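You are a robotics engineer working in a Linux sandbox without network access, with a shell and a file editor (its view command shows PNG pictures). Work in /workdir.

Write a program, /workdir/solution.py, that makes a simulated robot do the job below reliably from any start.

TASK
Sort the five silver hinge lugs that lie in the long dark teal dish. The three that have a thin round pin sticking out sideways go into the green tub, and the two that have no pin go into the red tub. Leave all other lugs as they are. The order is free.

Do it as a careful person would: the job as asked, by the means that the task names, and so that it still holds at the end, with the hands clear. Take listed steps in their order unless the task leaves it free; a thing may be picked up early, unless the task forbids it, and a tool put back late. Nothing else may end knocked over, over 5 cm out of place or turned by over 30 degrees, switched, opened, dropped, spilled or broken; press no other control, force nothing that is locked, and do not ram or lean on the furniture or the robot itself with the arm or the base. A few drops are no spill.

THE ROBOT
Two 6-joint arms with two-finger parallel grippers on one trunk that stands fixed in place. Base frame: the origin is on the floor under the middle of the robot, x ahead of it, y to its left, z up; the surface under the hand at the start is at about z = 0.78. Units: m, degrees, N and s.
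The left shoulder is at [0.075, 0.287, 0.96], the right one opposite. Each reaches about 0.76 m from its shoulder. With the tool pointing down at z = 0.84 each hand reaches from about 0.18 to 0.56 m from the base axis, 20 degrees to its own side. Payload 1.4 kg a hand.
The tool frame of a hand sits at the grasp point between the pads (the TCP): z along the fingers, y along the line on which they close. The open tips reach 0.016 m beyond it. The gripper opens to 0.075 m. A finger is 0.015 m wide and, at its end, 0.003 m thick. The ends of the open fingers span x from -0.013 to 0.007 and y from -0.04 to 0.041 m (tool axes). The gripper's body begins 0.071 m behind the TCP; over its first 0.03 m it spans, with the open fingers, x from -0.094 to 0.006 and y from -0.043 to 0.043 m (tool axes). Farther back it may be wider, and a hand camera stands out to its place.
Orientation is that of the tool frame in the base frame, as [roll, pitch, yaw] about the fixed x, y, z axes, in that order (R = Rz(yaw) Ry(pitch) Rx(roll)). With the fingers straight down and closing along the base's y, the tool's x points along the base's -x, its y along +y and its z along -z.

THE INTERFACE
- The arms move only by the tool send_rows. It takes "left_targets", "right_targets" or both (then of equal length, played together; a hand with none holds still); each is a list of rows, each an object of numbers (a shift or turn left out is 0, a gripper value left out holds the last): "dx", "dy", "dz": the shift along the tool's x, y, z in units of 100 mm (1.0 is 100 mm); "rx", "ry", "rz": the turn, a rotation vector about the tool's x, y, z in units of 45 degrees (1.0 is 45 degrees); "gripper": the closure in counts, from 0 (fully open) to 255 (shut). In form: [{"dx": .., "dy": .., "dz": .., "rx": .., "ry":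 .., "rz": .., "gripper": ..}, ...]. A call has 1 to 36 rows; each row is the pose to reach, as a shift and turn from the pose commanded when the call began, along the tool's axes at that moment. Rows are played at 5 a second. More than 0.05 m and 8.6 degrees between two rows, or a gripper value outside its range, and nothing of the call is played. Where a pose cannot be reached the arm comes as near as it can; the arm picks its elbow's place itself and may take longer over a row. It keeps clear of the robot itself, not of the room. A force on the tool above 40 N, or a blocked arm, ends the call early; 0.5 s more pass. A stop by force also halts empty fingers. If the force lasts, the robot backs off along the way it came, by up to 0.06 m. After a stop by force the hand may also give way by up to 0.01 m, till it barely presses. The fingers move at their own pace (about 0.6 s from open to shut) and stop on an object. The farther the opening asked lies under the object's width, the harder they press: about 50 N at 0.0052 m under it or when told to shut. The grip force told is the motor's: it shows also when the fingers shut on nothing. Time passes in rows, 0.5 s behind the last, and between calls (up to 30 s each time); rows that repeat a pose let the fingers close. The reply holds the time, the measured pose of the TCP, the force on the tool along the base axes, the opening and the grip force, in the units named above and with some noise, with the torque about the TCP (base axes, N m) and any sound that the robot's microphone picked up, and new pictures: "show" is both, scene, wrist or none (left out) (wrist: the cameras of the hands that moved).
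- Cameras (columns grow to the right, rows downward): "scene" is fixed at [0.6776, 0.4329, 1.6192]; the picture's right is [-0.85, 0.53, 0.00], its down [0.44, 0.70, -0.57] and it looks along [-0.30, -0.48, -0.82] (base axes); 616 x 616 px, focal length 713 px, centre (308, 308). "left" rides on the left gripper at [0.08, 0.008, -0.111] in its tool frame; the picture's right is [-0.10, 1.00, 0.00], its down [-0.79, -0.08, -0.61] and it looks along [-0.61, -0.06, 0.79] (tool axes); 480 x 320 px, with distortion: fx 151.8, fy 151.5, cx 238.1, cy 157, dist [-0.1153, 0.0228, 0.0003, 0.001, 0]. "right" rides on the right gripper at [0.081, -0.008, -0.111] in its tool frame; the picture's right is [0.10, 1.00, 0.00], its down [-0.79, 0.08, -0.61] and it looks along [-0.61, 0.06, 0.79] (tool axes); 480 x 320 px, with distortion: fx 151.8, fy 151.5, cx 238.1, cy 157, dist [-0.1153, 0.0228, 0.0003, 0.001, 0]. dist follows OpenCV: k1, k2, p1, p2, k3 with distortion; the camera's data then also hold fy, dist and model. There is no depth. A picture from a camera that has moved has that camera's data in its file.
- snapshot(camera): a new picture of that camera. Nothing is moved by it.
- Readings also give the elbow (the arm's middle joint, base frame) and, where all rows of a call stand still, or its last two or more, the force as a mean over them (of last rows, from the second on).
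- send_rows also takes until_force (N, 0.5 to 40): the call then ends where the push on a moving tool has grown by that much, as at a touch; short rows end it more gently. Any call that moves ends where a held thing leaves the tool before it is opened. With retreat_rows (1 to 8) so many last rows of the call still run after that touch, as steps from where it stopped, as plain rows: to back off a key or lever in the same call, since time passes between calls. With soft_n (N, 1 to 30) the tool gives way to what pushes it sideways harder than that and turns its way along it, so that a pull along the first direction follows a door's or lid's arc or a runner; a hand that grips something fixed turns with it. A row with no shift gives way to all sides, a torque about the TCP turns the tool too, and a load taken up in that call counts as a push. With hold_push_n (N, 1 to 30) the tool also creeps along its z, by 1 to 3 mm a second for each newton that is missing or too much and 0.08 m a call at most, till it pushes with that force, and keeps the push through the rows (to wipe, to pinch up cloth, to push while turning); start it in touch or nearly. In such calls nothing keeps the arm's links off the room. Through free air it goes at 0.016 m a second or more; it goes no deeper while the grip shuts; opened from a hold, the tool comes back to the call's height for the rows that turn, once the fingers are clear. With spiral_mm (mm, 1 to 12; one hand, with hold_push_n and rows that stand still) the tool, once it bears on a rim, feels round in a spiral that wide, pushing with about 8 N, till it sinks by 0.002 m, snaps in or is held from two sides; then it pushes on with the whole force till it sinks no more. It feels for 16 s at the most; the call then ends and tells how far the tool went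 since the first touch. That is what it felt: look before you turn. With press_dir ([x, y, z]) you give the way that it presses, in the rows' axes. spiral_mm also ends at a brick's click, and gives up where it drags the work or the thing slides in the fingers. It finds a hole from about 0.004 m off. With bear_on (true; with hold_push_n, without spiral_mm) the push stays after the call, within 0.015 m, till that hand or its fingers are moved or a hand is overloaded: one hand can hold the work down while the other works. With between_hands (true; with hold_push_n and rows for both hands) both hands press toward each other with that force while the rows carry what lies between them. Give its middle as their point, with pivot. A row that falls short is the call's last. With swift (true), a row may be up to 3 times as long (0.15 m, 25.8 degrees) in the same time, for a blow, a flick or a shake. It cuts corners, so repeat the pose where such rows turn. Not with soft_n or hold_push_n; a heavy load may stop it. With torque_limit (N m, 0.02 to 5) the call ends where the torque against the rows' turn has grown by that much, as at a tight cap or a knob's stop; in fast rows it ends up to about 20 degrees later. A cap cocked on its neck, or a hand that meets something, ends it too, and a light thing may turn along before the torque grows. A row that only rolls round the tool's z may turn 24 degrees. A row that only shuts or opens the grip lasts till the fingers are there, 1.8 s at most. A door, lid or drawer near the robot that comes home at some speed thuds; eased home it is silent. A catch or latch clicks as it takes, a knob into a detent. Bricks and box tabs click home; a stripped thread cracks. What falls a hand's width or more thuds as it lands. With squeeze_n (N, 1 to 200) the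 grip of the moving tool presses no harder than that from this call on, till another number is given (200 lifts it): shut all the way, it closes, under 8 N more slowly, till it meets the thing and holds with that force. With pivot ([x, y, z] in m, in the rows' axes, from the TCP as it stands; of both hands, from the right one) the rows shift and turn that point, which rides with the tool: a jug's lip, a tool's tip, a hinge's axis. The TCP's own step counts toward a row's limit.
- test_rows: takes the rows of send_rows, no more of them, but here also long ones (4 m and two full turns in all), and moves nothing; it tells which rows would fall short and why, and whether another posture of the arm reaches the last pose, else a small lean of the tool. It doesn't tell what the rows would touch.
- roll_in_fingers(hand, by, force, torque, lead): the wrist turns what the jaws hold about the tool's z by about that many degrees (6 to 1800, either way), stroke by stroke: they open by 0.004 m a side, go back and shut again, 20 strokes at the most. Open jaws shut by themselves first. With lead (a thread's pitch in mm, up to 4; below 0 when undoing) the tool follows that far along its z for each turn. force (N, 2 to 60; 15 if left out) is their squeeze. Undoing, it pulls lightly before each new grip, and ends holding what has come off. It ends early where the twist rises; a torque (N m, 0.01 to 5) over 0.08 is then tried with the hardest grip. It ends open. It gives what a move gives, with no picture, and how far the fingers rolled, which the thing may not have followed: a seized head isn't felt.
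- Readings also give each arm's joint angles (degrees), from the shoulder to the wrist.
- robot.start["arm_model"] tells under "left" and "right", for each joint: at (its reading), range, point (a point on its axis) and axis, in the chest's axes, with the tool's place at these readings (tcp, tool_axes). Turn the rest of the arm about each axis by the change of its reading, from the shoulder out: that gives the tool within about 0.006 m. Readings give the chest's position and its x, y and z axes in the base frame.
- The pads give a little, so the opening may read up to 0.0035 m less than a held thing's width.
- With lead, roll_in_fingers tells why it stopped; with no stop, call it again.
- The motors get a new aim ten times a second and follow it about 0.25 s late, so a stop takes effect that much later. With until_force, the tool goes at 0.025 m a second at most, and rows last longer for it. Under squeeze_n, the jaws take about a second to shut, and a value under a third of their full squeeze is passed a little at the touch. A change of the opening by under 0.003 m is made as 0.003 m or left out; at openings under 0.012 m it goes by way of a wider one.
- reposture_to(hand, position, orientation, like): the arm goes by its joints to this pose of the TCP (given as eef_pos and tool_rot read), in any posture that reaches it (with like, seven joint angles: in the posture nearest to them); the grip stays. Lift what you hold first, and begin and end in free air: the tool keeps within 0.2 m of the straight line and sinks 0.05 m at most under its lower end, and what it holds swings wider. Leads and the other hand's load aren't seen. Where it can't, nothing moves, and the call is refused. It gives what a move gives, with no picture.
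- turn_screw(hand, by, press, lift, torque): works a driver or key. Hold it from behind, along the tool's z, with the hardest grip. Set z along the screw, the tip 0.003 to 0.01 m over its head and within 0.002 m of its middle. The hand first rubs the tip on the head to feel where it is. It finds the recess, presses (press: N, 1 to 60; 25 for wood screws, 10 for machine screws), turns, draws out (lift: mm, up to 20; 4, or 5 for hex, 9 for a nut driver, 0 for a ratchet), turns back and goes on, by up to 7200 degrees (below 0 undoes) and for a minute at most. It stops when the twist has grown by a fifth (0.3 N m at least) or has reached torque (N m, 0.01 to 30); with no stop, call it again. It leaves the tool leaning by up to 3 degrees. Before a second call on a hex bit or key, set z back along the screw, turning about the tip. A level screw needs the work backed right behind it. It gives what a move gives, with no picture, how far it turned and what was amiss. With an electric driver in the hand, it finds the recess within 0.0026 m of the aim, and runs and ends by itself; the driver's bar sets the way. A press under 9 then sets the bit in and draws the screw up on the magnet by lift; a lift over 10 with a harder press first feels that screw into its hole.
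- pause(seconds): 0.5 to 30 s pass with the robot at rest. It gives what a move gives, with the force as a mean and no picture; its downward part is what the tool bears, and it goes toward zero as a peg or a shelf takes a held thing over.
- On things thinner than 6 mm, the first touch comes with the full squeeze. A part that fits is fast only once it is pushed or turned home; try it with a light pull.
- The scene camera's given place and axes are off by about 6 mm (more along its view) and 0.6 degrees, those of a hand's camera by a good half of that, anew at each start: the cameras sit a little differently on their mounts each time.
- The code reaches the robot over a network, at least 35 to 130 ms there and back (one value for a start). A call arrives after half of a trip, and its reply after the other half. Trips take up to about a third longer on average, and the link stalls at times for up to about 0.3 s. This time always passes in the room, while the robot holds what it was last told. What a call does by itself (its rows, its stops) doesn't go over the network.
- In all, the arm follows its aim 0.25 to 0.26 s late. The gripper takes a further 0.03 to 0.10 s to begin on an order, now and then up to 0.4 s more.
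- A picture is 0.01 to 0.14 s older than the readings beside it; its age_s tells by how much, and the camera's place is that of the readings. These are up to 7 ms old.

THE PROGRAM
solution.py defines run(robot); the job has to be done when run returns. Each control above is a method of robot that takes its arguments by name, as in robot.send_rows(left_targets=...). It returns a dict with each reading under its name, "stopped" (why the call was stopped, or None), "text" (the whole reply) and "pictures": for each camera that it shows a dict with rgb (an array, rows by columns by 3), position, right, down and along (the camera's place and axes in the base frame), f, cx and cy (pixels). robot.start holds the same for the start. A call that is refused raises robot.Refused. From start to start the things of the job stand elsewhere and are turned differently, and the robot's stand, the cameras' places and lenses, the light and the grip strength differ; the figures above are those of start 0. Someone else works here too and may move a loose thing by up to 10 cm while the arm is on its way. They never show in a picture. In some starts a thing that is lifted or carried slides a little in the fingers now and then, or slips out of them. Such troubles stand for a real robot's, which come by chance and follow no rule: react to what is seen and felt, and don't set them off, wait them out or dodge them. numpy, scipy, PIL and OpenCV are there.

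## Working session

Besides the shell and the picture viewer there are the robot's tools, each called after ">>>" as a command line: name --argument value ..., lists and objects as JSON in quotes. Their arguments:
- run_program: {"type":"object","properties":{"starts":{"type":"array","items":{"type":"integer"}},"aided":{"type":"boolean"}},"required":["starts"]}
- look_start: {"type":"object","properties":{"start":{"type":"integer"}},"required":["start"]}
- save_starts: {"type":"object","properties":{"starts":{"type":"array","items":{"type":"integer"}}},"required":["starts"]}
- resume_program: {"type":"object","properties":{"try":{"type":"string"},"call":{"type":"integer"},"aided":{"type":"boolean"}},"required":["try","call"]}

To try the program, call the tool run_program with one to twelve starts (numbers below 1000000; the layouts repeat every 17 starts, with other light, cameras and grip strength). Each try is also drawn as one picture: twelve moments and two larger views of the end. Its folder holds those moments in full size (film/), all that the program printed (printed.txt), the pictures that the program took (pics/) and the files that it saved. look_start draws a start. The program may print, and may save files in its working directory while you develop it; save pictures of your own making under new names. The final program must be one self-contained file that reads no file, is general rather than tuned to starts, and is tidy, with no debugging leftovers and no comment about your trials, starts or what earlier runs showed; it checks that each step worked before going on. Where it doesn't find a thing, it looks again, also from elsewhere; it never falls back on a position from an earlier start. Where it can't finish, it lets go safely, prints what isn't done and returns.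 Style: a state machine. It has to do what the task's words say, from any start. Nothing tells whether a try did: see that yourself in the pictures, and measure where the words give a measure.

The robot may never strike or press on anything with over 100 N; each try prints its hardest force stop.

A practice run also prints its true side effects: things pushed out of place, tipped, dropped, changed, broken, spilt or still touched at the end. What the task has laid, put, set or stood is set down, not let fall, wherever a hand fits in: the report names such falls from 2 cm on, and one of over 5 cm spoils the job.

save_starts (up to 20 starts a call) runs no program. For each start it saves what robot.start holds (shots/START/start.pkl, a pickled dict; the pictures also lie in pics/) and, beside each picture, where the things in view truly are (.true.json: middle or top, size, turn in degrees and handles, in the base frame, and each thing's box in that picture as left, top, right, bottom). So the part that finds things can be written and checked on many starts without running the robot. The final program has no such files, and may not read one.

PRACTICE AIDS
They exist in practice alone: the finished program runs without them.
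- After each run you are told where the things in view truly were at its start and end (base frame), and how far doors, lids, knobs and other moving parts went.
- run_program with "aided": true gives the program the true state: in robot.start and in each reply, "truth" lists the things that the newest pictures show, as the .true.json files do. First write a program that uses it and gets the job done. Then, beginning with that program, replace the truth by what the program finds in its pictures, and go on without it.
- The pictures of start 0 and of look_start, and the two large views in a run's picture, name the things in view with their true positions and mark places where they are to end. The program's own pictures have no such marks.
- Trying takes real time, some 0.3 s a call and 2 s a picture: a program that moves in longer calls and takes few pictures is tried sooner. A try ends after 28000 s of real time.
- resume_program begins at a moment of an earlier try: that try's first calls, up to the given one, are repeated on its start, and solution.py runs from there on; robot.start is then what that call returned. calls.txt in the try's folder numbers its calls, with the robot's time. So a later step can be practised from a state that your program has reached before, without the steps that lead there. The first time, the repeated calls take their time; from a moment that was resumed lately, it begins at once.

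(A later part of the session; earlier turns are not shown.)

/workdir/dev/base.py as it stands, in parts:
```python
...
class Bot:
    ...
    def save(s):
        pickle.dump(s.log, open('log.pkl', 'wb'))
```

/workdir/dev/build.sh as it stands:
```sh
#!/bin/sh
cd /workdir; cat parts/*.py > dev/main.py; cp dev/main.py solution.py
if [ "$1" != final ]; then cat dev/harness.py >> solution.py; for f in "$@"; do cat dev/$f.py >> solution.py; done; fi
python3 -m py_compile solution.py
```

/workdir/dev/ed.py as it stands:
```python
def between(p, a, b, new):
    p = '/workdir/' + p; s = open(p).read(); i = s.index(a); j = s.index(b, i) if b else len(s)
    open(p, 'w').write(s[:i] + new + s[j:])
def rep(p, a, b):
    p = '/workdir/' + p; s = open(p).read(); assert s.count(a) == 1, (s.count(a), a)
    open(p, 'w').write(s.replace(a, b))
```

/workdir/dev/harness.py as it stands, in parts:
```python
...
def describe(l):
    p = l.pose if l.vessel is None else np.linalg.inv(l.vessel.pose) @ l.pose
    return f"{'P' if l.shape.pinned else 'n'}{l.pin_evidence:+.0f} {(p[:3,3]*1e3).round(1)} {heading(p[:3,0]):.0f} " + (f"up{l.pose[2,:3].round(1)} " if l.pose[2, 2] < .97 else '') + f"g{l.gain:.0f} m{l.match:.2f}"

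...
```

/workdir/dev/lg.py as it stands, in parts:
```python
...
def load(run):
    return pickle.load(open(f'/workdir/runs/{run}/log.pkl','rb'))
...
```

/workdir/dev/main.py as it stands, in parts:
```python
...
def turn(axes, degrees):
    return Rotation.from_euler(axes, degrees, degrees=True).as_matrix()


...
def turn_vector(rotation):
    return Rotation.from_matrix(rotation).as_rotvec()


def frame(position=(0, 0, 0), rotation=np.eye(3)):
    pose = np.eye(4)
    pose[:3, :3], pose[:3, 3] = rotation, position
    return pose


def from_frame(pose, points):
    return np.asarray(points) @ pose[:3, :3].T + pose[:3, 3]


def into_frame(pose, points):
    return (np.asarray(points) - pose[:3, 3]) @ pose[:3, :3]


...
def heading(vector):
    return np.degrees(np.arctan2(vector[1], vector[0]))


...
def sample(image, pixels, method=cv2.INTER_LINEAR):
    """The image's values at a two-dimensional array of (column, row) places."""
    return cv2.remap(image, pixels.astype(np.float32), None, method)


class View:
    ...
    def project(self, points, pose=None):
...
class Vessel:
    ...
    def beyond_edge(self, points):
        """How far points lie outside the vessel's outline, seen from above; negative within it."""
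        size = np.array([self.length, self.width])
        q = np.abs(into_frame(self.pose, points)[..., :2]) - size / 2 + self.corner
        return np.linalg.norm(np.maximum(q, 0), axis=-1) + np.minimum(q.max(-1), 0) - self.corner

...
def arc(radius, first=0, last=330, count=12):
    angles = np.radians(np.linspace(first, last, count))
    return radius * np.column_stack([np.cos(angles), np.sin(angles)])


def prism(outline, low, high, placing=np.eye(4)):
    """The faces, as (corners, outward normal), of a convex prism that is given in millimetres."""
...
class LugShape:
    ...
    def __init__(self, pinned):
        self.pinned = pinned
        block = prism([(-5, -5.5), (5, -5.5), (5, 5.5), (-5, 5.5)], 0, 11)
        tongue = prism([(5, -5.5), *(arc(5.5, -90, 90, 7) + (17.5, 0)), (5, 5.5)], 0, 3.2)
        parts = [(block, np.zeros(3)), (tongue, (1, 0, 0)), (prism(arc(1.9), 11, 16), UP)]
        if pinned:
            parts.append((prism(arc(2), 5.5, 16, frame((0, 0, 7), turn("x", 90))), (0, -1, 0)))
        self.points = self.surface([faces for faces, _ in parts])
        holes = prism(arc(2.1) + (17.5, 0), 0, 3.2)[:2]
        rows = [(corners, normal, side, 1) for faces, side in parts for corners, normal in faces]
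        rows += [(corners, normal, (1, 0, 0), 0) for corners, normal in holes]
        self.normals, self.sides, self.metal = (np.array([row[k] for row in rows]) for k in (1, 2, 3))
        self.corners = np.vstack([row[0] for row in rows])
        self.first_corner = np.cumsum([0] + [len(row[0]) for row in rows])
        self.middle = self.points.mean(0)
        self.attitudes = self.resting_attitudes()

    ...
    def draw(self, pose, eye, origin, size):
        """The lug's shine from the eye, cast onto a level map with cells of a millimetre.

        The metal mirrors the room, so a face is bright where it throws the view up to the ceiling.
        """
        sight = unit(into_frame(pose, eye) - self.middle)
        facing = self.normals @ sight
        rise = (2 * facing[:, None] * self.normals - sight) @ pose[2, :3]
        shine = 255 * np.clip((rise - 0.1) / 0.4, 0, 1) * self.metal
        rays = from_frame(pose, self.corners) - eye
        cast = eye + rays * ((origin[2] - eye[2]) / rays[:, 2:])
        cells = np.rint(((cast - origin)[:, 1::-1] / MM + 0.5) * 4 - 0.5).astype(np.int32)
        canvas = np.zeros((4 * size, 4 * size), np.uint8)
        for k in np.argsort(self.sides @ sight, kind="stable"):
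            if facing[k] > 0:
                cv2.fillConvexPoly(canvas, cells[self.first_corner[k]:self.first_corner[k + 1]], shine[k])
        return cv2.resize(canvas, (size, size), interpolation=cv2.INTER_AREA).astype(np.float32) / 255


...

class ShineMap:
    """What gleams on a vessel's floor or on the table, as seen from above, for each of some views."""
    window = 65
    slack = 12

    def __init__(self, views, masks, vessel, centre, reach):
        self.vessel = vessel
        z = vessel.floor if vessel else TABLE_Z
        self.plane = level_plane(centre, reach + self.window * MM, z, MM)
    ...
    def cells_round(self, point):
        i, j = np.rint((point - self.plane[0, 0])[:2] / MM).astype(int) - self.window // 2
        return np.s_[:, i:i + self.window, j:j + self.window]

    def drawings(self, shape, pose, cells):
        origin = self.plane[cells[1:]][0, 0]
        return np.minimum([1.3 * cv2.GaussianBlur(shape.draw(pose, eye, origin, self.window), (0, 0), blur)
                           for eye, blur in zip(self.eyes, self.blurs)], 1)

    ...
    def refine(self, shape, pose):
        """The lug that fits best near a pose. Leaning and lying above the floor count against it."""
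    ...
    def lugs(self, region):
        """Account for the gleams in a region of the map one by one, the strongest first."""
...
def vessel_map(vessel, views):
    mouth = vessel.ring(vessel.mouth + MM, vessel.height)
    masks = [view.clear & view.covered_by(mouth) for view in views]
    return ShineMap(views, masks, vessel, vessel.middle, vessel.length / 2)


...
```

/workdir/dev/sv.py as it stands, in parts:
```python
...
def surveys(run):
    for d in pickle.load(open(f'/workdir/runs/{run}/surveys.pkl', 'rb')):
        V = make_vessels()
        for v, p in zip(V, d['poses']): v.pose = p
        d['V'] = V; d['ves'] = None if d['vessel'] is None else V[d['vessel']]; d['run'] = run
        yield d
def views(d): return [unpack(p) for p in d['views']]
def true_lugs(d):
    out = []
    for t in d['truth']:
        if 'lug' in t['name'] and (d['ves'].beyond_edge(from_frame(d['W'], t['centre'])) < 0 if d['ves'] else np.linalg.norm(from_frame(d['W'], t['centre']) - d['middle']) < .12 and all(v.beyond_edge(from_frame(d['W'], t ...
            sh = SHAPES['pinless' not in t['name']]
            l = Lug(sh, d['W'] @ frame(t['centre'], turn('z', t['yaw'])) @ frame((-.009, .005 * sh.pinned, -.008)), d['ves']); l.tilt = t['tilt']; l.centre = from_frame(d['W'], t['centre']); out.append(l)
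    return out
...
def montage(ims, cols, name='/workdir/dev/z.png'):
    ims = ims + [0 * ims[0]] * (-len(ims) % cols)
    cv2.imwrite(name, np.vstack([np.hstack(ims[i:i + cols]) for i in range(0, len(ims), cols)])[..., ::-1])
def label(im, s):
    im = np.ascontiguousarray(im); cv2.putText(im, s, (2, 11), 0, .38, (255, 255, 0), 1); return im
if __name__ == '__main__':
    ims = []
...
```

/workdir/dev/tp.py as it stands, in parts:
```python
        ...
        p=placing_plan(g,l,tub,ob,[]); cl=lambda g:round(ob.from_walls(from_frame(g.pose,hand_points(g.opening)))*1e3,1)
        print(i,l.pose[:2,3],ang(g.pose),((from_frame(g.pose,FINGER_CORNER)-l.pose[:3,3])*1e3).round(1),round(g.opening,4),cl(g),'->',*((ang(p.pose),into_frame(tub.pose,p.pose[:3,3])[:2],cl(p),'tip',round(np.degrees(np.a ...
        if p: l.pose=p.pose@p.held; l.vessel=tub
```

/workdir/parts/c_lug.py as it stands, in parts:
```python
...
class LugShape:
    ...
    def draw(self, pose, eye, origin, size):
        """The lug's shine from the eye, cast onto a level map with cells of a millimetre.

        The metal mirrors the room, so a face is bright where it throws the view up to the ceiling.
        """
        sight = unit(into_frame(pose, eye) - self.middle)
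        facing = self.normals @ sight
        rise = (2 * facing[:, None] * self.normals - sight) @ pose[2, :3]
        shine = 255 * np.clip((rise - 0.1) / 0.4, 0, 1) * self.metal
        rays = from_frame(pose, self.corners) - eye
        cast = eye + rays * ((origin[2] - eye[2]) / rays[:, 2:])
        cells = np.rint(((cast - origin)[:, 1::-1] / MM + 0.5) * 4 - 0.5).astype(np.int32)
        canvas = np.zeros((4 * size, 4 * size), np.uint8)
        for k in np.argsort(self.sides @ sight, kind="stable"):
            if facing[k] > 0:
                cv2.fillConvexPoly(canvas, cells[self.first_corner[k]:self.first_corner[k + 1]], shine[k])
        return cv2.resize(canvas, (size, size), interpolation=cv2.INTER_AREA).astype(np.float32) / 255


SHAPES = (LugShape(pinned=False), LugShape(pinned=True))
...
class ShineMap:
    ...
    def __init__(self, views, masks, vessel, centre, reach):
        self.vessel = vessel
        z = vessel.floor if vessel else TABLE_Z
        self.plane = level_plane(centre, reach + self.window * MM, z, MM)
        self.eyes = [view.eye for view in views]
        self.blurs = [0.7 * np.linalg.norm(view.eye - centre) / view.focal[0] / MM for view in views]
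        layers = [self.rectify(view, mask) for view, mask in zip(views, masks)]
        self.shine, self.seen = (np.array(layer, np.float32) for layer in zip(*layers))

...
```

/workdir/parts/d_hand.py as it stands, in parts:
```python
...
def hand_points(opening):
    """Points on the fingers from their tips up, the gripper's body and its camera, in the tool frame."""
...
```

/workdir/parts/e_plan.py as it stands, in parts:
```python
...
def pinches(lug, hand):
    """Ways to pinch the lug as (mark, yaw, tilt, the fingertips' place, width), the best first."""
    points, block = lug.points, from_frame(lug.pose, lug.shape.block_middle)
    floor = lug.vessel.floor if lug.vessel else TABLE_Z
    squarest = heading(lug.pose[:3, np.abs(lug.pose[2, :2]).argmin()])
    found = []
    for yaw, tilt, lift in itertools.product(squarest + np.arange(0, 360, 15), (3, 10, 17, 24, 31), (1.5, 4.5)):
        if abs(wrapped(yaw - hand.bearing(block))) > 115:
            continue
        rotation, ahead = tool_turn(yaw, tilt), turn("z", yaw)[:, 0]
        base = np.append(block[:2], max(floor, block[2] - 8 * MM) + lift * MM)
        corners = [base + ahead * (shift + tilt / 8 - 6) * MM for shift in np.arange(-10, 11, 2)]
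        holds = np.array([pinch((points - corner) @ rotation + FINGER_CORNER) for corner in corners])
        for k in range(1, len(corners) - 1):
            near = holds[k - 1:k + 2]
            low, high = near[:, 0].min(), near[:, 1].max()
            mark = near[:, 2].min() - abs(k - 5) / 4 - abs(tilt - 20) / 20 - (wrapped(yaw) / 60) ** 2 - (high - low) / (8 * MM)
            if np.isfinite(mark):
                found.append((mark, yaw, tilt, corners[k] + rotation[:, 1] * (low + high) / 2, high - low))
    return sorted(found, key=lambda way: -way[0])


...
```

```bash
cd /workdir && export OMP_NUM_THREADS=1 OPENBLAS_NUM_THREADS=1; sed -i "s/cl(g),'->'/cl(g),'lw',round(h.leeway(g.pose)),'->'/; s/cl(p),'tip'/cl(p),'lw',round(h.leeway(p.pose)),'tip'/" dev/tp.py; python3 dev/tp.py vp 8 | cut -c1-200;  python3 dev/tp.py p 5 13 2 | cut -c1-200
```

```text
8 teal dish [0.39 0.   0.78] ([([-0.07, -0.01, 0.22], [-10.0, 0.0]), ([-0.03, -0.08, 0.22], [0.0, 0.0])], 0.2)
8 green tub [0.552 0.147 0.78 ] ([([-0.1, 0.03, 0.19], [-20.0, 0.0]), ([-0.09, 0.11, 0.22], [-20.0, 0.0])], 0.3)
8 red tub [ 0.547 -0.162  0.78 ] ([([-0.1, -0.03, 0.19], [-20.0, 0.0]), ([-0.07, -0.1, 0.19], [-20.0, 16.0])], 0.3)
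8 lug ([([-0.03, 0.02, 0.22], [0.0, 0.0]), ([-0.06, -0.06, 0.22], [-10.0, 0.0])], 0.2)
8 lug ([([-0.06, -0.0, 0.22], [-10.0, 0.0]), ([-0.03, 0.08, 0.22], [0.0, 0.0])], 0.2)
8 lug ([([-0.03, -0.02, 0.22], [0.0, 0.0]), ([-0.06, 0.06, 0.22], [-10.0, 0.0])], 0.2)
8 [0.39  0.093] [-17.   7.   0.] [-3.9 -1.3  5.1] 0.0195 4.3 lw 36 -> [-17.   0.  -2.] [-0.011 -0.007] 18.5 lw 19 tip 0 t 1.7 0.4
8 [0.39  0.051] [-17.   0.   0.] [-3.9  0.   4.5] 0.021 6.8 lw 23 -> [-17.   0.   0.] [-0.001  0.007] 17.6 lw 21 tip 0 t 1.8 0.4
8 [0.39  0.009] [-17.   0.   0.] [-3.9 -0.   4.5] 0.021 6.8 lw 32 -> [-33.   0. -17.] [0.024 0.013] 13.3 lw 28 tip 16 t 1.7 0.5
8 [ 0.39  -0.033] [-17.   0.   0.] [-3.9  0.   4.5] 0.021 6.8 lw 35 -> [-17.   0.  16.] [ 0.035 -0.003] 9.8 lw 17 tip 0 t 1.9 0.5
8 [ 0.39  -0.075] [-17.   0.   0.] [-3.9  0.   4.5] 0.021 6.4 lw 19 -> [-25.  -2.   0.] [-0.035  0.014] 8.6 lw 23 tip 8 t 1.6 0.6
5 [0.44  0.143] [-17.   7.   0.] [-3.9 -1.3  5.1] 0.0195 4.3 lw 35 -> [-17.   0.  -2.] [ 0.018 -0.011] 11.5 lw 15 tip 0 t 1.7 0.5
5 [0.44  0.101] [-31.   0.   0.] [-2.1  0.   4.5] 0.021 10.1 lw 16 -> [-31.   0.  20.] [-0.011 -0.001] 19.0 lw 17 tip 0 t 1.7 0.3
5 [0.44  0.059] [-17.   0.   0.] [-3.9  0.   4.5] 0.021 6.8 lw 31 -> [-25.  -1.   0.] [-0.016  0.   ] 18.0 lw 15 tip 8 t 1.7 0.6
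5 [0.44  0.017] [-17.   0.   0.] [-3.9  0.   4.5] 0.021 6.8 lw 21 -> [-25.   0.  20.] [-0.035 -0.001] 13.3 lw 17 tip 8 t 1.8 0.6
5 [ 0.44  -0.025] [-17.   0.   0.] [-3.9  0.   4.5] 0.021 6.4 lw 19 -> [-17.   0.  14.] [0.043 0.013] 9.6 lw 19 tip 0 t 1.7 0.6
13 [0.44  0.043] [-17.   7.   0.] [-3.9 -1.3  5.1] 0.0195 4.3 lw 25 -> [-25.   0. -25.] [0.024 0.005] 11.0 lw 13 tip 8 t 1.7 1.1
13 [0.44  0.001] [-17.   0.   0.] [-3.9 -0.   4.5] 0.021 6.8 lw 23 -> [-17.   0.   0.] [ 0.019 -0.011] 11.5 lw 16 tip 0 t 1.9 0.5
13 [ 0.44  -0.041] [-17.   0.   0.] [-3.9  0.   4.5] 0.021 6.8 lw 17 -> [-33.   0. -25.] [-0.01  -0.006] 13.6 lw 14 tip 16 t 1.8 0.8
13 [ 0.44  -0.083] [-17.   0.   0.] [-3.9  0.   4.5] 0.021 6.8 lw 33 -> [-25.   2.   0.] [-0.002  0.001] 21.7 lw 20 tip 8 t 1.9 0.6
13 [ 0.44  -0.125] [-31.  -7.   0.] [-2.1  0.   5.1] 0.021 8.2 lw 17 -> [-31.   0.  -5.] [ 0.024 -0.017] 7.3 lw 15 tip 0 t 1.8 0.5
2 [0.44  0.093] [-17.   7.   0.] [-3.9 -1.3  5.1] 0.0195 4.3 lw 31 -> [-25.  -2.  -2.] [0.021 0.   ] 20.2 lw 18 tip 8 t 1.7 0.7
2 [0.44  0.051] [-24.   0.   0.] [-3.   0.   4.5] 0.021 12.1 lw 21 -> [-32.   0.  24.] [ 0.026 -0.   ] 10.6 lw 10 tip 8 t 1.9 1.2
2 [0.44  0.009] [-17.   0.   0.] [-3.9 -0.   4.5] 0.021 6.8 lw 25 -> [-33.   0. -17.] [-0.014 -0.001] 12.3 lw 18 tip 16 t 1.9 0.8
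2 [ 0.44  -0.033] [-17.   0.   0.] [-3.9  0.   4.5] 0.021 6.8 lw 28 -> [-32.   5.   4.] [-0.011 -0.012] 7.5 lw 13 tip 16 t 1.9 1.5
2 [ 0.44  -0.075] [-24.   0.   0.] [-3.   0.   4.5] 0.021 9.9 lw 16 -> [-24.   0.   3.] [0.044 0.001] 7.6 lw 21 tip 0 t 1.7 0.5
```

```bash
cd /workdir && export OMP_NUM_THREADS=1 OPENBLAS_NUM_THREADS=1; sed -i 's/(1.5, 4.5))/(1.5, 3.5))/' parts/e_plan.py; dev/build.sh aid; cat > dev/sh1.py <<'E'
from sv import *
rng = np.random.default_rng(int(sys.argv[1])); ims = []
D = [d for r in sorted(glob.glob('runs/00[78]*')) for d in surveys(r[5:])]
while len(ims) < 32:
    d = D[rng.integers(len(D))]; T = true_lugs(d)
    if not T: continue
    l = T[rng.integers(len(T))]; v = views(d)[0]; M = vessel_map(d['ves'], [v]); c = M.cells_round(l.middle)
    if M.seen[c][0, 22:43, 22:43].mean() < .9: continue
    f = M.refine(l.shape, l.pose)
    raw = np.clip(sample(v.rgb, v.project(M.plane[c[1:]]), cv2.INTER_CUBIC), 0, 255)
    row = [raw] + [np.dstack([x * 255] * 3) for x in (M.shine[c][0], M.drawings(l.shape, f.pose, c)[0])]
    ims.append(label(cv2.resize(np.hstack([x[8:-8, 14:-14] for x in row]).astype(np.uint8), None, fx=3, fy=3), f"{d['run'][9:]}/{d['call']} g{f.gain:.0f} m{f.match:.2f} {(into_frame(l.pose, v.eye)*1e3).round().astype(int)}"))
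montage(ims, 4)
E
python3 dev/sh1.py 0
```

```text
(no output)
```

View /workdir/dev/z.png

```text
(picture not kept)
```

```bash
cd /workdir && export OMP_NUM_THREADS=1 OPENBLAS_NUM_THREADS=1; cat > dev/sh2.py <<'E'
from sv import *
import main, copy, os
src = open('parts/c_lug.py').read()
def variant(P):
    s = src.replace('prism(arc(2), 5.5, 16,', f"prism(arc({P['pr']}), 5.5, {P['pl']},").replace('prism(arc(1.9), 11, 16)', f"prism(arc({P['sr']}), 11, {P['sh']})").replace('arc(2.1)', f"arc({P['hr']})")
    s = s.replace('frame((0, 0, 7)', f"frame((0, 0, {P['pz']})").replace('(-5, ', f"(-{P['bx']}, ").replace('(5, ', f"({P['bx']}, ").replace('+ (17.5, 0)),', f"+ ({P['tl']}, 0)),").replace('+ (17.5, 0), 0', f"+ ({P['hx']}, 0), 0").replace(', 0, 11)', f", 0, {P['bh']})")
    s = s.replace('cv2.resize(canvas,', f"cv2.resize(cv2.erode(canvas, None, iterations={int(P['er'])}),").replace('[1.3 * cv2', f"[{P['g']} * cv2").replace('(0, 0), blur)', f"(0, 0), blur * {P['b']})")
    s = s.replace('(rise - 0.1) / 0.4', f"(rise - {P['r0']}) / {P['rw']}")
    g = dict(vars(main)); exec(s, g); return g
if not os.path.exists('dev/patches.pkl'):
    rng = np.random.default_rng(0); X = []
    D = [d for r in sorted(glob.glob('runs/00[78]*')) for d in surveys(r[5:]) if len(d['views']) == 2]
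    while len(X) < 150:
        d = D[rng.integers(len(D))]; T = true_lugs(d)
        if not T: continue
        l = T[rng.integers(len(T))]; M = vessel_map(d['ves'], views(d)); c = M.cells_round(l.middle)
        if M.seen[c][:, 22:43, 22:43].mean() < .8: continue
        c = np.s_[:, c[1].start - 8:c[1].stop + 8, c[2].start - 8:c[2].stop + 8]
        near = np.linalg.norm((M.plane[c[1:]] - l.middle)[..., :2], axis=2) < .022
        X.append((dict(vessel=None, plane=M.plane[c[1:]].copy(), eyes=M.eyes, blurs=M.blurs, shine=M.shine[c] * near, seen=M.seen[c] * near), l.shape.pinned, l.pose))
    pickle.dump(X, open('dev/patches.pkl', 'wb'))
X = pickle.load(open('dev/patches.pkl', 'rb'))
def maps(g):
    for m, p, pose in X:
        M = g['ShineMap'].__new__(g['ShineMap']); M.__dict__.update(m); yield M, g['SHAPES'][p], pose
def cost(P, poses):
    g = variant(P); tot = 0
    for (M, sh, _), pose in zip(maps(g), poses):
        c = M.cells_round(from_frame(pose, sh.middle)); tot += (((M.drawings(sh, pose, c) - M.shine[c]) * M.seen[c]) ** 2).sum()
    return tot / len(X) / 2
P = dict(pr=2, pl=16, sr=1.9, sh=16, hr=2.1, er=0, g=1.3, b=1, r0=.1, rw=.4, pz=7, bx=5, tl=17.5, hx=17.5, bh=11)
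S = dict(er=1, pr=.2, pl=.5, sr=.2, sh=.5, hr=.1, g=.1, b=.1, r0=.1, rw=.1, pz=.5, bx=.25, tl=.25, hx=.25, bh=.5)
for it in range(4):
    g = variant(P); F = [(M.refine(sh, pose), pose) for M, sh, pose in maps(g)]; poses = [f.pose for f, _ in F]
    E = np.array([np.r_[into_frame(p, from_frame(f.pose, f.shape.block_middle)) - f.shape.block_middle, turn_vector(p[:3, :3].T @ f.pose[:3, :3])] for f, p in F]) * np.repeat([1e3, 57.3], 3)
    best = cost(P, poses); print(it, round(best, 1), P, 'err', E.mean(0).round(2), E.std(0).round(2), flush=True)
    for k in S:
        for sg in (1, -1):
            while True:
                Q = dict(P); Q[k] = round(Q[k] + sg * S[k], 3)
                if Q['er'] < 0 or Q['rw'] < .05: break
                c = cost(Q, poses)
                if c >= best - .02: break
                P, best = Q, c
E
time python3 dev/sh2.py
```

```text
0 25.3 {'pr': 2, 'pl': 16, 'sr': 1.9, 'sh': 16, 'hr': 2.1, 'er': 0, 'g': 1.3, 'b': 1, 'r0': 0.1, 'rw': 0.4, 'pz': 7, 'bx': 5, 'tl': 17.5, 'hx': 17.5, 'bh': 11} err [ 0.19  0.5   0.23 -2.82 -0.97 -0.04] [0.65 0.61 0.49 2.65 2.37 1.58]
1 21.7 {'pr': 2, 'pl': 15.5, 'sr': 1.7, 'sh': 15.5, 'hr': 2.1, 'er': 1, 'g': 1.4, 'b': 0.9, 'r0': 0.1, 'rw': 0.4, 'pz': 7, 'bx': 5, 'tl': 17.75, 'hx': 17.5, 'bh': 11} err [ 0.16  0.57  0.19 -1.32 -1.03 -0.46] [0.56 0.62 0.47 2.5  1.94 1.67]
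2 20.9 {'pr': 2, 'pl': 15.5, 'sr': 1.7, 'sh': 15.5, 'hr': 2.1, 'er': 1, 'g': 1.3, 'b': 0.9, 'r0': 0.1, 'rw': 0.5, 'pz': 7, 'bx': 5, 'tl': 17.75, 'hx': 17.5, 'bh': 11} err [ 0.18  0.63  0.2  -0.72 -1.07 -0.74] [0.56 0.61 0.44 2.28 1.85 1.54]
3 20.6 {'pr': 2.2, 'pl': 15.0, 'sr': 1.5, 'sh': 15.5, 'hr': 2.1, 'er': 1, 'g': 1.3, 'b': 0.9, 'r0': 0.2, 'rw': 0.4, 'pz': 7, 'bx': 5, 'tl': 17.75, 'hx': 17.5, 'bh': 11} err [ 0.15  0.59  0.2  -0.52 -0.98 -0.6 ] [0.58 0.61 0.43 2.37 1.84 1.56]
real	0m24.205s
user	0m23.294s
sys	0m0.969s
```

```bash
cd /workdir && export OMP_NUM_THREADS=1 OPENBLAS_NUM_THREADS=1; python3 - <<'E'
import sys; sys.path.insert(0,'/workdir/dev')
from ed import *
p='parts/c_lug.py'
rep(p,'prism(arc(2), 5.5, 16,','prism(arc(2), 5.5, 15.5,')
rep(p,'prism(arc(1.9), 11, 16)','prism(arc(1.7), 11, 15.5)')
rep(p,'(rise - 0.1) / 0.4','(rise - 0.2) / 0.4')
rep(p,'''        return cv2.resize(canvas, (size''','''        canvas = cv2.erode(canvas, None)  # the edges are rounded and dark
        return cv2.resize(canvas, (size''')
rep(p,'[0.7 * np.linalg.norm','[0.63 * np.linalg.norm')
E
dev/build.sh aid; cat > dev/sh3.py <<'E'
from sv import *
R = []
for r in sorted(glob.glob('runs/00[78]*')):
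  for d in surveys(r[5:]):
    T = true_lugs(d)
    if not T: continue
    M = vessel_map(d['ves'], views(d))
    for l in T:
        c = M.cells_round(l.middle)
        if M.seen[c][:, 22:43, 22:43].mean() < .5: continue
        fs = [M.refine(s, l.pose) for s in SHAPES]; f = max(fs, key=lambda f: f.gain)
        d0, d1 = (M.drawings(s, f.pose, c) * M.seen[c] for s in SHAPES); s = M.shine[c]
        amp = (d0 * s).sum((1, 2)) / ((d0 * d0).sum((1, 2)) + 1)
        pin = (d1 - d0) * (d0 < .05) * amp[:, None, None]
        e = (pin * pin).sum(); a = (pin * s).sum() / (e + 1e-3)
        R.append((l.shape.pinned, len(d['views']), a, e, fs[1].gain - fs[0].gain, amp.min(), f.gain, f.match, int(d['run'][9:]), d['call']))
R = np.array(R); np.save('dev/R.npy', R)
for n in (2, 1):
  for p in (0, 1):
    q = R[(R[:, 0] == p) & (R[:, 1] == n)]; print('views', n, 'pinned', p, len(q))
    for k, nm in enumerate(['a', 'e', 'dg', 'amp', 'gain', 'match']): print('  ', nm, np.percentile(q[:, 2 + k], [0, 1, 5, 25, 50, 75, 95, 99, 100]).round(2))
E
time python3 dev/sh3.py
```

```text
views 2 pinned 0 86
   a [0.   0.   0.   0.   0.   0.   0.   0.01 0.06]
   e [ 6.35  7.48 12.58 16.64 19.57 22.86 27.42 31.27 32.63]
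   dg [-18.86 -17.75 -16.85 -12.81 -11.47  -9.81  -7.12  -3.36  -2.96]
   amp [0.68 0.7  0.78 0.84 0.92 0.98 1.04 1.05 1.06]
   gain [ 66.94  78.74 135.11 186.79 206.17 235.89 266.06 276.89 281.4 ]
   match [0.9  0.91 0.94 0.97 0.97 0.98 0.98 0.98 0.99]
views 2 pinned 1 137
   a [0.9  0.91 0.98 1.13 1.27 1.37 1.54 1.6  1.64]
   e [ 5.22  9.35 13.72 16.61 18.42 21.08 24.65 28.3  30.59]
   dg [ 1.58  3.05  6.9  11.95 14.99 17.33 21.4  23.56 24.8 ]
   amp [0.54 0.55 0.63 0.84 0.92 0.98 1.02 1.04 1.05]
   gain [ 38.86  47.54  90.03 193.11 228.18 259.1  280.94 294.24 299.99]
   match [0.78 0.83 0.89 0.96 0.97 0.97 0.98 0.98 0.98]
views 1 pinned 0 60
   a [0.   0.   0.   0.   0.   0.01 0.04 0.07 0.07]
   e [ 2.47  2.52  3.56  5.89  9.8  11.24 15.23 17.58 18.76]
   dg [-18.59 -17.9  -17.03 -12.64  -9.89  -6.1   -3.67  -2.8   -2.66]
   amp [0.88 0.9  0.92 0.98 1.01 1.03 1.05 1.06 1.06]
   gain [114.39 128.61 146.41 200.09 227.04 257.31 283.29 296.53 296.89]
   match [0.92 0.93 0.95 0.97 0.97 0.98 0.98 0.99 0.99]
views 1 pinned 1 79
   a [0.99 1.03 1.13 1.27 1.35 1.44 1.58 1.64 1.72]
   e [ 2.41  2.63  4.23  7.28 10.45 12.73 15.89 17.73 18.18]
   dg [ 2.95  3.29  6.2  11.81 18.22 23.63 28.33 30.1  30.36]
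   amp [0.81 0.82 0.88 0.95 0.99 1.03 1.05 1.06 1.06]
   gain [ 81.91  87.08  92.02 183.64 235.85 273.88 302.75 314.28 320.88]
   match [0.84 0.85 0.88 0.96 0.97 0.97 0.98 0.98 0.98]
real	0m13.817s
user	0m13.301s
sys	0m0.672s
```

```bash
cd /workdir && export OMP_NUM_THREADS=1 OPENBLAS_NUM_THREADS=1; cat > dev/td.py <<'E'
from sv import *
import time
from multiprocessing import Pool
def desc(l):
    p = l.pose if l.vessel is None else np.linalg.inv(l.vessel.pose) @ l.pose
    return f"{'P' if l.shape.pinned else 'n'}{l.pin_evidence:+.0f} {(p[:3,3]*1e3).round(1)} {heading(p[:3,0]):.0f} " + (f"up{l.pose[2,:3].round(1)} " if l.pose[2, 2] < .97 else '') + f"g{l.gain:.0f} m{l.match:.2f}"
def one(r):
    out = []; E = []
    for d in surveys(r[5:]):
        if len(d['views']) < 2 or not d['truth'] or d['ves'] is None: continue
        T = true_lugs(d); ves = d['ves']; M = vessel_map(ves, views(d)); F = M.lugs(ves.beyond_edge(M.plane) < -ves.foot / 2)
        for l in T:
            n = [f for f in F if np.linalg.norm(f.middle - l.middle) < .02]; far = np.linalg.norm((l.middle - d['middle'])[:2])
            if not n: out.append(f"{r} {d['call']} {ves.name} MISSED {desc(l)} far {far:.3f}"); continue
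            f = n[0]; F.remove(f); e = np.r_[into_frame(l.pose, from_frame(f.pose, f.shape.block_middle)) - f.shape.block_middle, turn_vector(l.pose[:3, :3].T @ f.pose[:3, :3])] * np.repeat([1e3, 57.3], 3)
            if f.shape is not l.shape or np.abs(e[:3]).max() > 2.5 or np.abs(e[3:]).max() > 10: out.append(f"{r} {d['call']} {ves.name} OFF {desc(f)} true {desc(l)} tilt {l.tilt} {e.round(1)} far {far:.3f}")
            else: E.append(np.r_[e, f.gain, f.match, abs(f.pin_evidence)])
        out += [f"{r} {d['call']} {ves.name} GHOST {desc(f)}" for f in F]
    return out, E
if __name__ == '__main__':
    res = Pool(2).map(one, sorted(sum((glob.glob('runs/' + a) for a in sys.argv[1:]), [])))
    for o, _ in res: print(*o, sep='\n')
    E = np.array(sum((e for _, e in res), [])); print(len(E)); print(np.percentile(E, [0, 5, 50, 95, 100], axis=0).round(2))
E
time python3 dev/td.py '00[78]*' | grep .
```

```text
runs/007_start1 15 teal dish OFF P+13 [80.6  2.6  8.6] 27 up[ 1.  -0.   0.1] g63 m0.89 true P+0 [75. -0.  4.] 0 g0 m0.00 tilt 0 [  0.3   1.2  -0.6  10.7 -86.   12.6] far 0.167
runs/008_start4 12 teal dish OFF P+18 [80.5  2.3  8.9] 13 up[1.  0.  0.1] g65 m0.87 true P+0 [75.  0.  4.] -0 g0 m0.00 tilt 0 [  0.3   0.8  -0.2  11.6 -85.3  12.2] far 0.168
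runs/008_start5 12 teal dish OFF P+13 [-80.4  -2.2   8.8] -148 up[ 1.  -0.   0.1] g58 m0.86 true P+0 [-75.   0.   4.] -180 g0 m0.00 tilt 0 [  0.    1.2  -0.1   6.1 -83.5  10.9] far 0.168
runs/008_start7 12 teal dish OFF P+24 [-82.7   0.5  14.5] -1 up[ 0.8  0.1 -0.5] g98 m0.90 true P+0 [-75.  -0.   4.] -180 g0 m0.00 tilt 0 [   3.1    0.1    2.    -4.3 -122.7   -6.4] far 0.168
runs/008_start8 15 teal dish OFF P+13 [-80.3  -3.    9.2] -174 up[1.  0.  0.1] g61 m0.89 true P+0 [-75.  -0.   4.] -180 g0 m0.00 tilt 0 [  0.    1.6   0.1  11.9 -86.1  11.8] far 0.168
runs/008_start9 12 teal dish OFF P+17 [80.5  2.   9.3] 40 up[ 1.  -0.   0.1] g73 m0.87 true P+0 [75. -0.  4.] 0 g0 m0.00 tilt 0 [  0.1   1.1   0.3   5.5 -85.2  10.5] far 0.168
217
[[ -1.08  -0.91  -0.8   -8.75  -6.33  -4.88  66.93   0.86   1.36]
 [ -0.54  -0.48  -0.49  -4.28  -4.37  -3.2  121.42   0.93   5.23]
 [  0.06   0.69   0.19  -0.54  -1.96  -0.67 219.6    0.97  12.25]
 [  1.18   1.51   0.95   2.48   1.64   1.87 279.71   0.98  19.14]
 [  1.49   1.81   1.47   4.75   3.78   4.31 300.41   0.99  24.21]]
real	2m58.419s
user	5m24.972s
sys	0m0.637s
```

```bash
cd /workdir && export OMP_NUM_THREADS=1; cat > dev/env.py <<'E'
from sv import *
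import lg
for r in sorted(sum((glob.glob('runs/' + a) for a in sys.argv[1:]), [])):
    L = lg.load(r[5:]); T = {}
    for e in L:
        for t in e[2].get('truth', []):
            if 'lug' not in t['name'] and 'stone' not in t['name']: T[t['name']] = t
    if r.endswith('start1'):
        for k, t in T.items(): print(k, {a: b for a, b in t.items() if a in ('centre', 'size', 'yaw', 'top')})
    sc = [t for k, t in T.items() if 'scale' in k][0]; tub = T['good tub']; P = frame(sc['centre'], turn('z', sc['yaw'])); best = {}
    for e in L:
        if 'left_eef_pos' in e[2]:
            pts = into_frame(P, from_frame(frame(e[2]['left_eef_pos'], turn('xyz', e[2]['left_tool_rot'])), hand_points(round(e[2]['left_width'], 3))))
            best[e[3]] = min(best.get(e[3], 999), round(np.linalg.norm(np.maximum(np.abs(pts) - np.array(sc['size']) / 2, 0), axis=1).min() * 1e3))
    print(r, sc['centre'], sc['size'], sc['yaw'], tub['centre'], {k: v for k, v in best.items() if v < 70})
E
python3 dev/env.py '00[78]*'
```

```text
good tub {'centre': [0.538, 0.099, 0.807], 'size': [0.164, 0.124, 0.055], 'yaw': -173.0}
scrap tub {'centre': [0.563, -0.151, 0.807], 'size': [0.164, 0.124, 0.055], 'yaw': -96.0}
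dark teal weighing dish {'centre': [0.39, 0.0, 0.802], 'size': [0.25, 0.085, 0.045], 'yaw': -90.0}
bench counting scale {'centre': [0.782, 0.13, 0.832], 'size': [0.252, 0.237, 0.105], 'yaw': 90.0}
count key {'centre': [0.698, -0.116, 0.826]}
reset key {'centre': [0.698, -0.148, 0.826]}
tub tally counter {'centre': [0.71, -0.13, 0.801], 'size': [0.085, 0.075, 0.041], 'yaw': -90.0}
runs/007_start1 [0.782, 0.13, 0.832] [0.252, 0.237, 0.105] 90.0 [0.538, 0.099, 0.807] {'set_down': 47}
runs/008_start3 [0.782, 0.13, 0.832] [0.252, 0.237, 0.105] 90.0 [0.544, 0.143, 0.807] {'set_down': 46}
runs/008_start4 [0.782, 0.18, 0.832] [0.252, 0.237, 0.105] 90.0 [0.55, 0.197, 0.807] {'carry': 64, 'set_down': 43}
runs/008_start5 [0.832, 0.18, 0.832] [0.252, 0.237, 0.105] 90.0 [0.598, 0.245, 0.807] {'carry': 57, 'set_down': 25}
runs/008_start7 [0.732, 0.18, 0.832] [0.252, 0.237, 0.105] 90.0 [0.457, 0.276, 0.807] {'set_down': 64}
runs/008_start8 [0.782, 0.13, 0.832] [0.252, 0.237, 0.105] 90.0 [0.552, 0.147, 0.807] {'set_down': 41, 'finish': 45}
runs/008_start9 [0.832, 0.18, 0.832] [0.252, 0.237, 0.105] 90.0 [0.597, 0.162, 0.807] {'set_down': 41}
```

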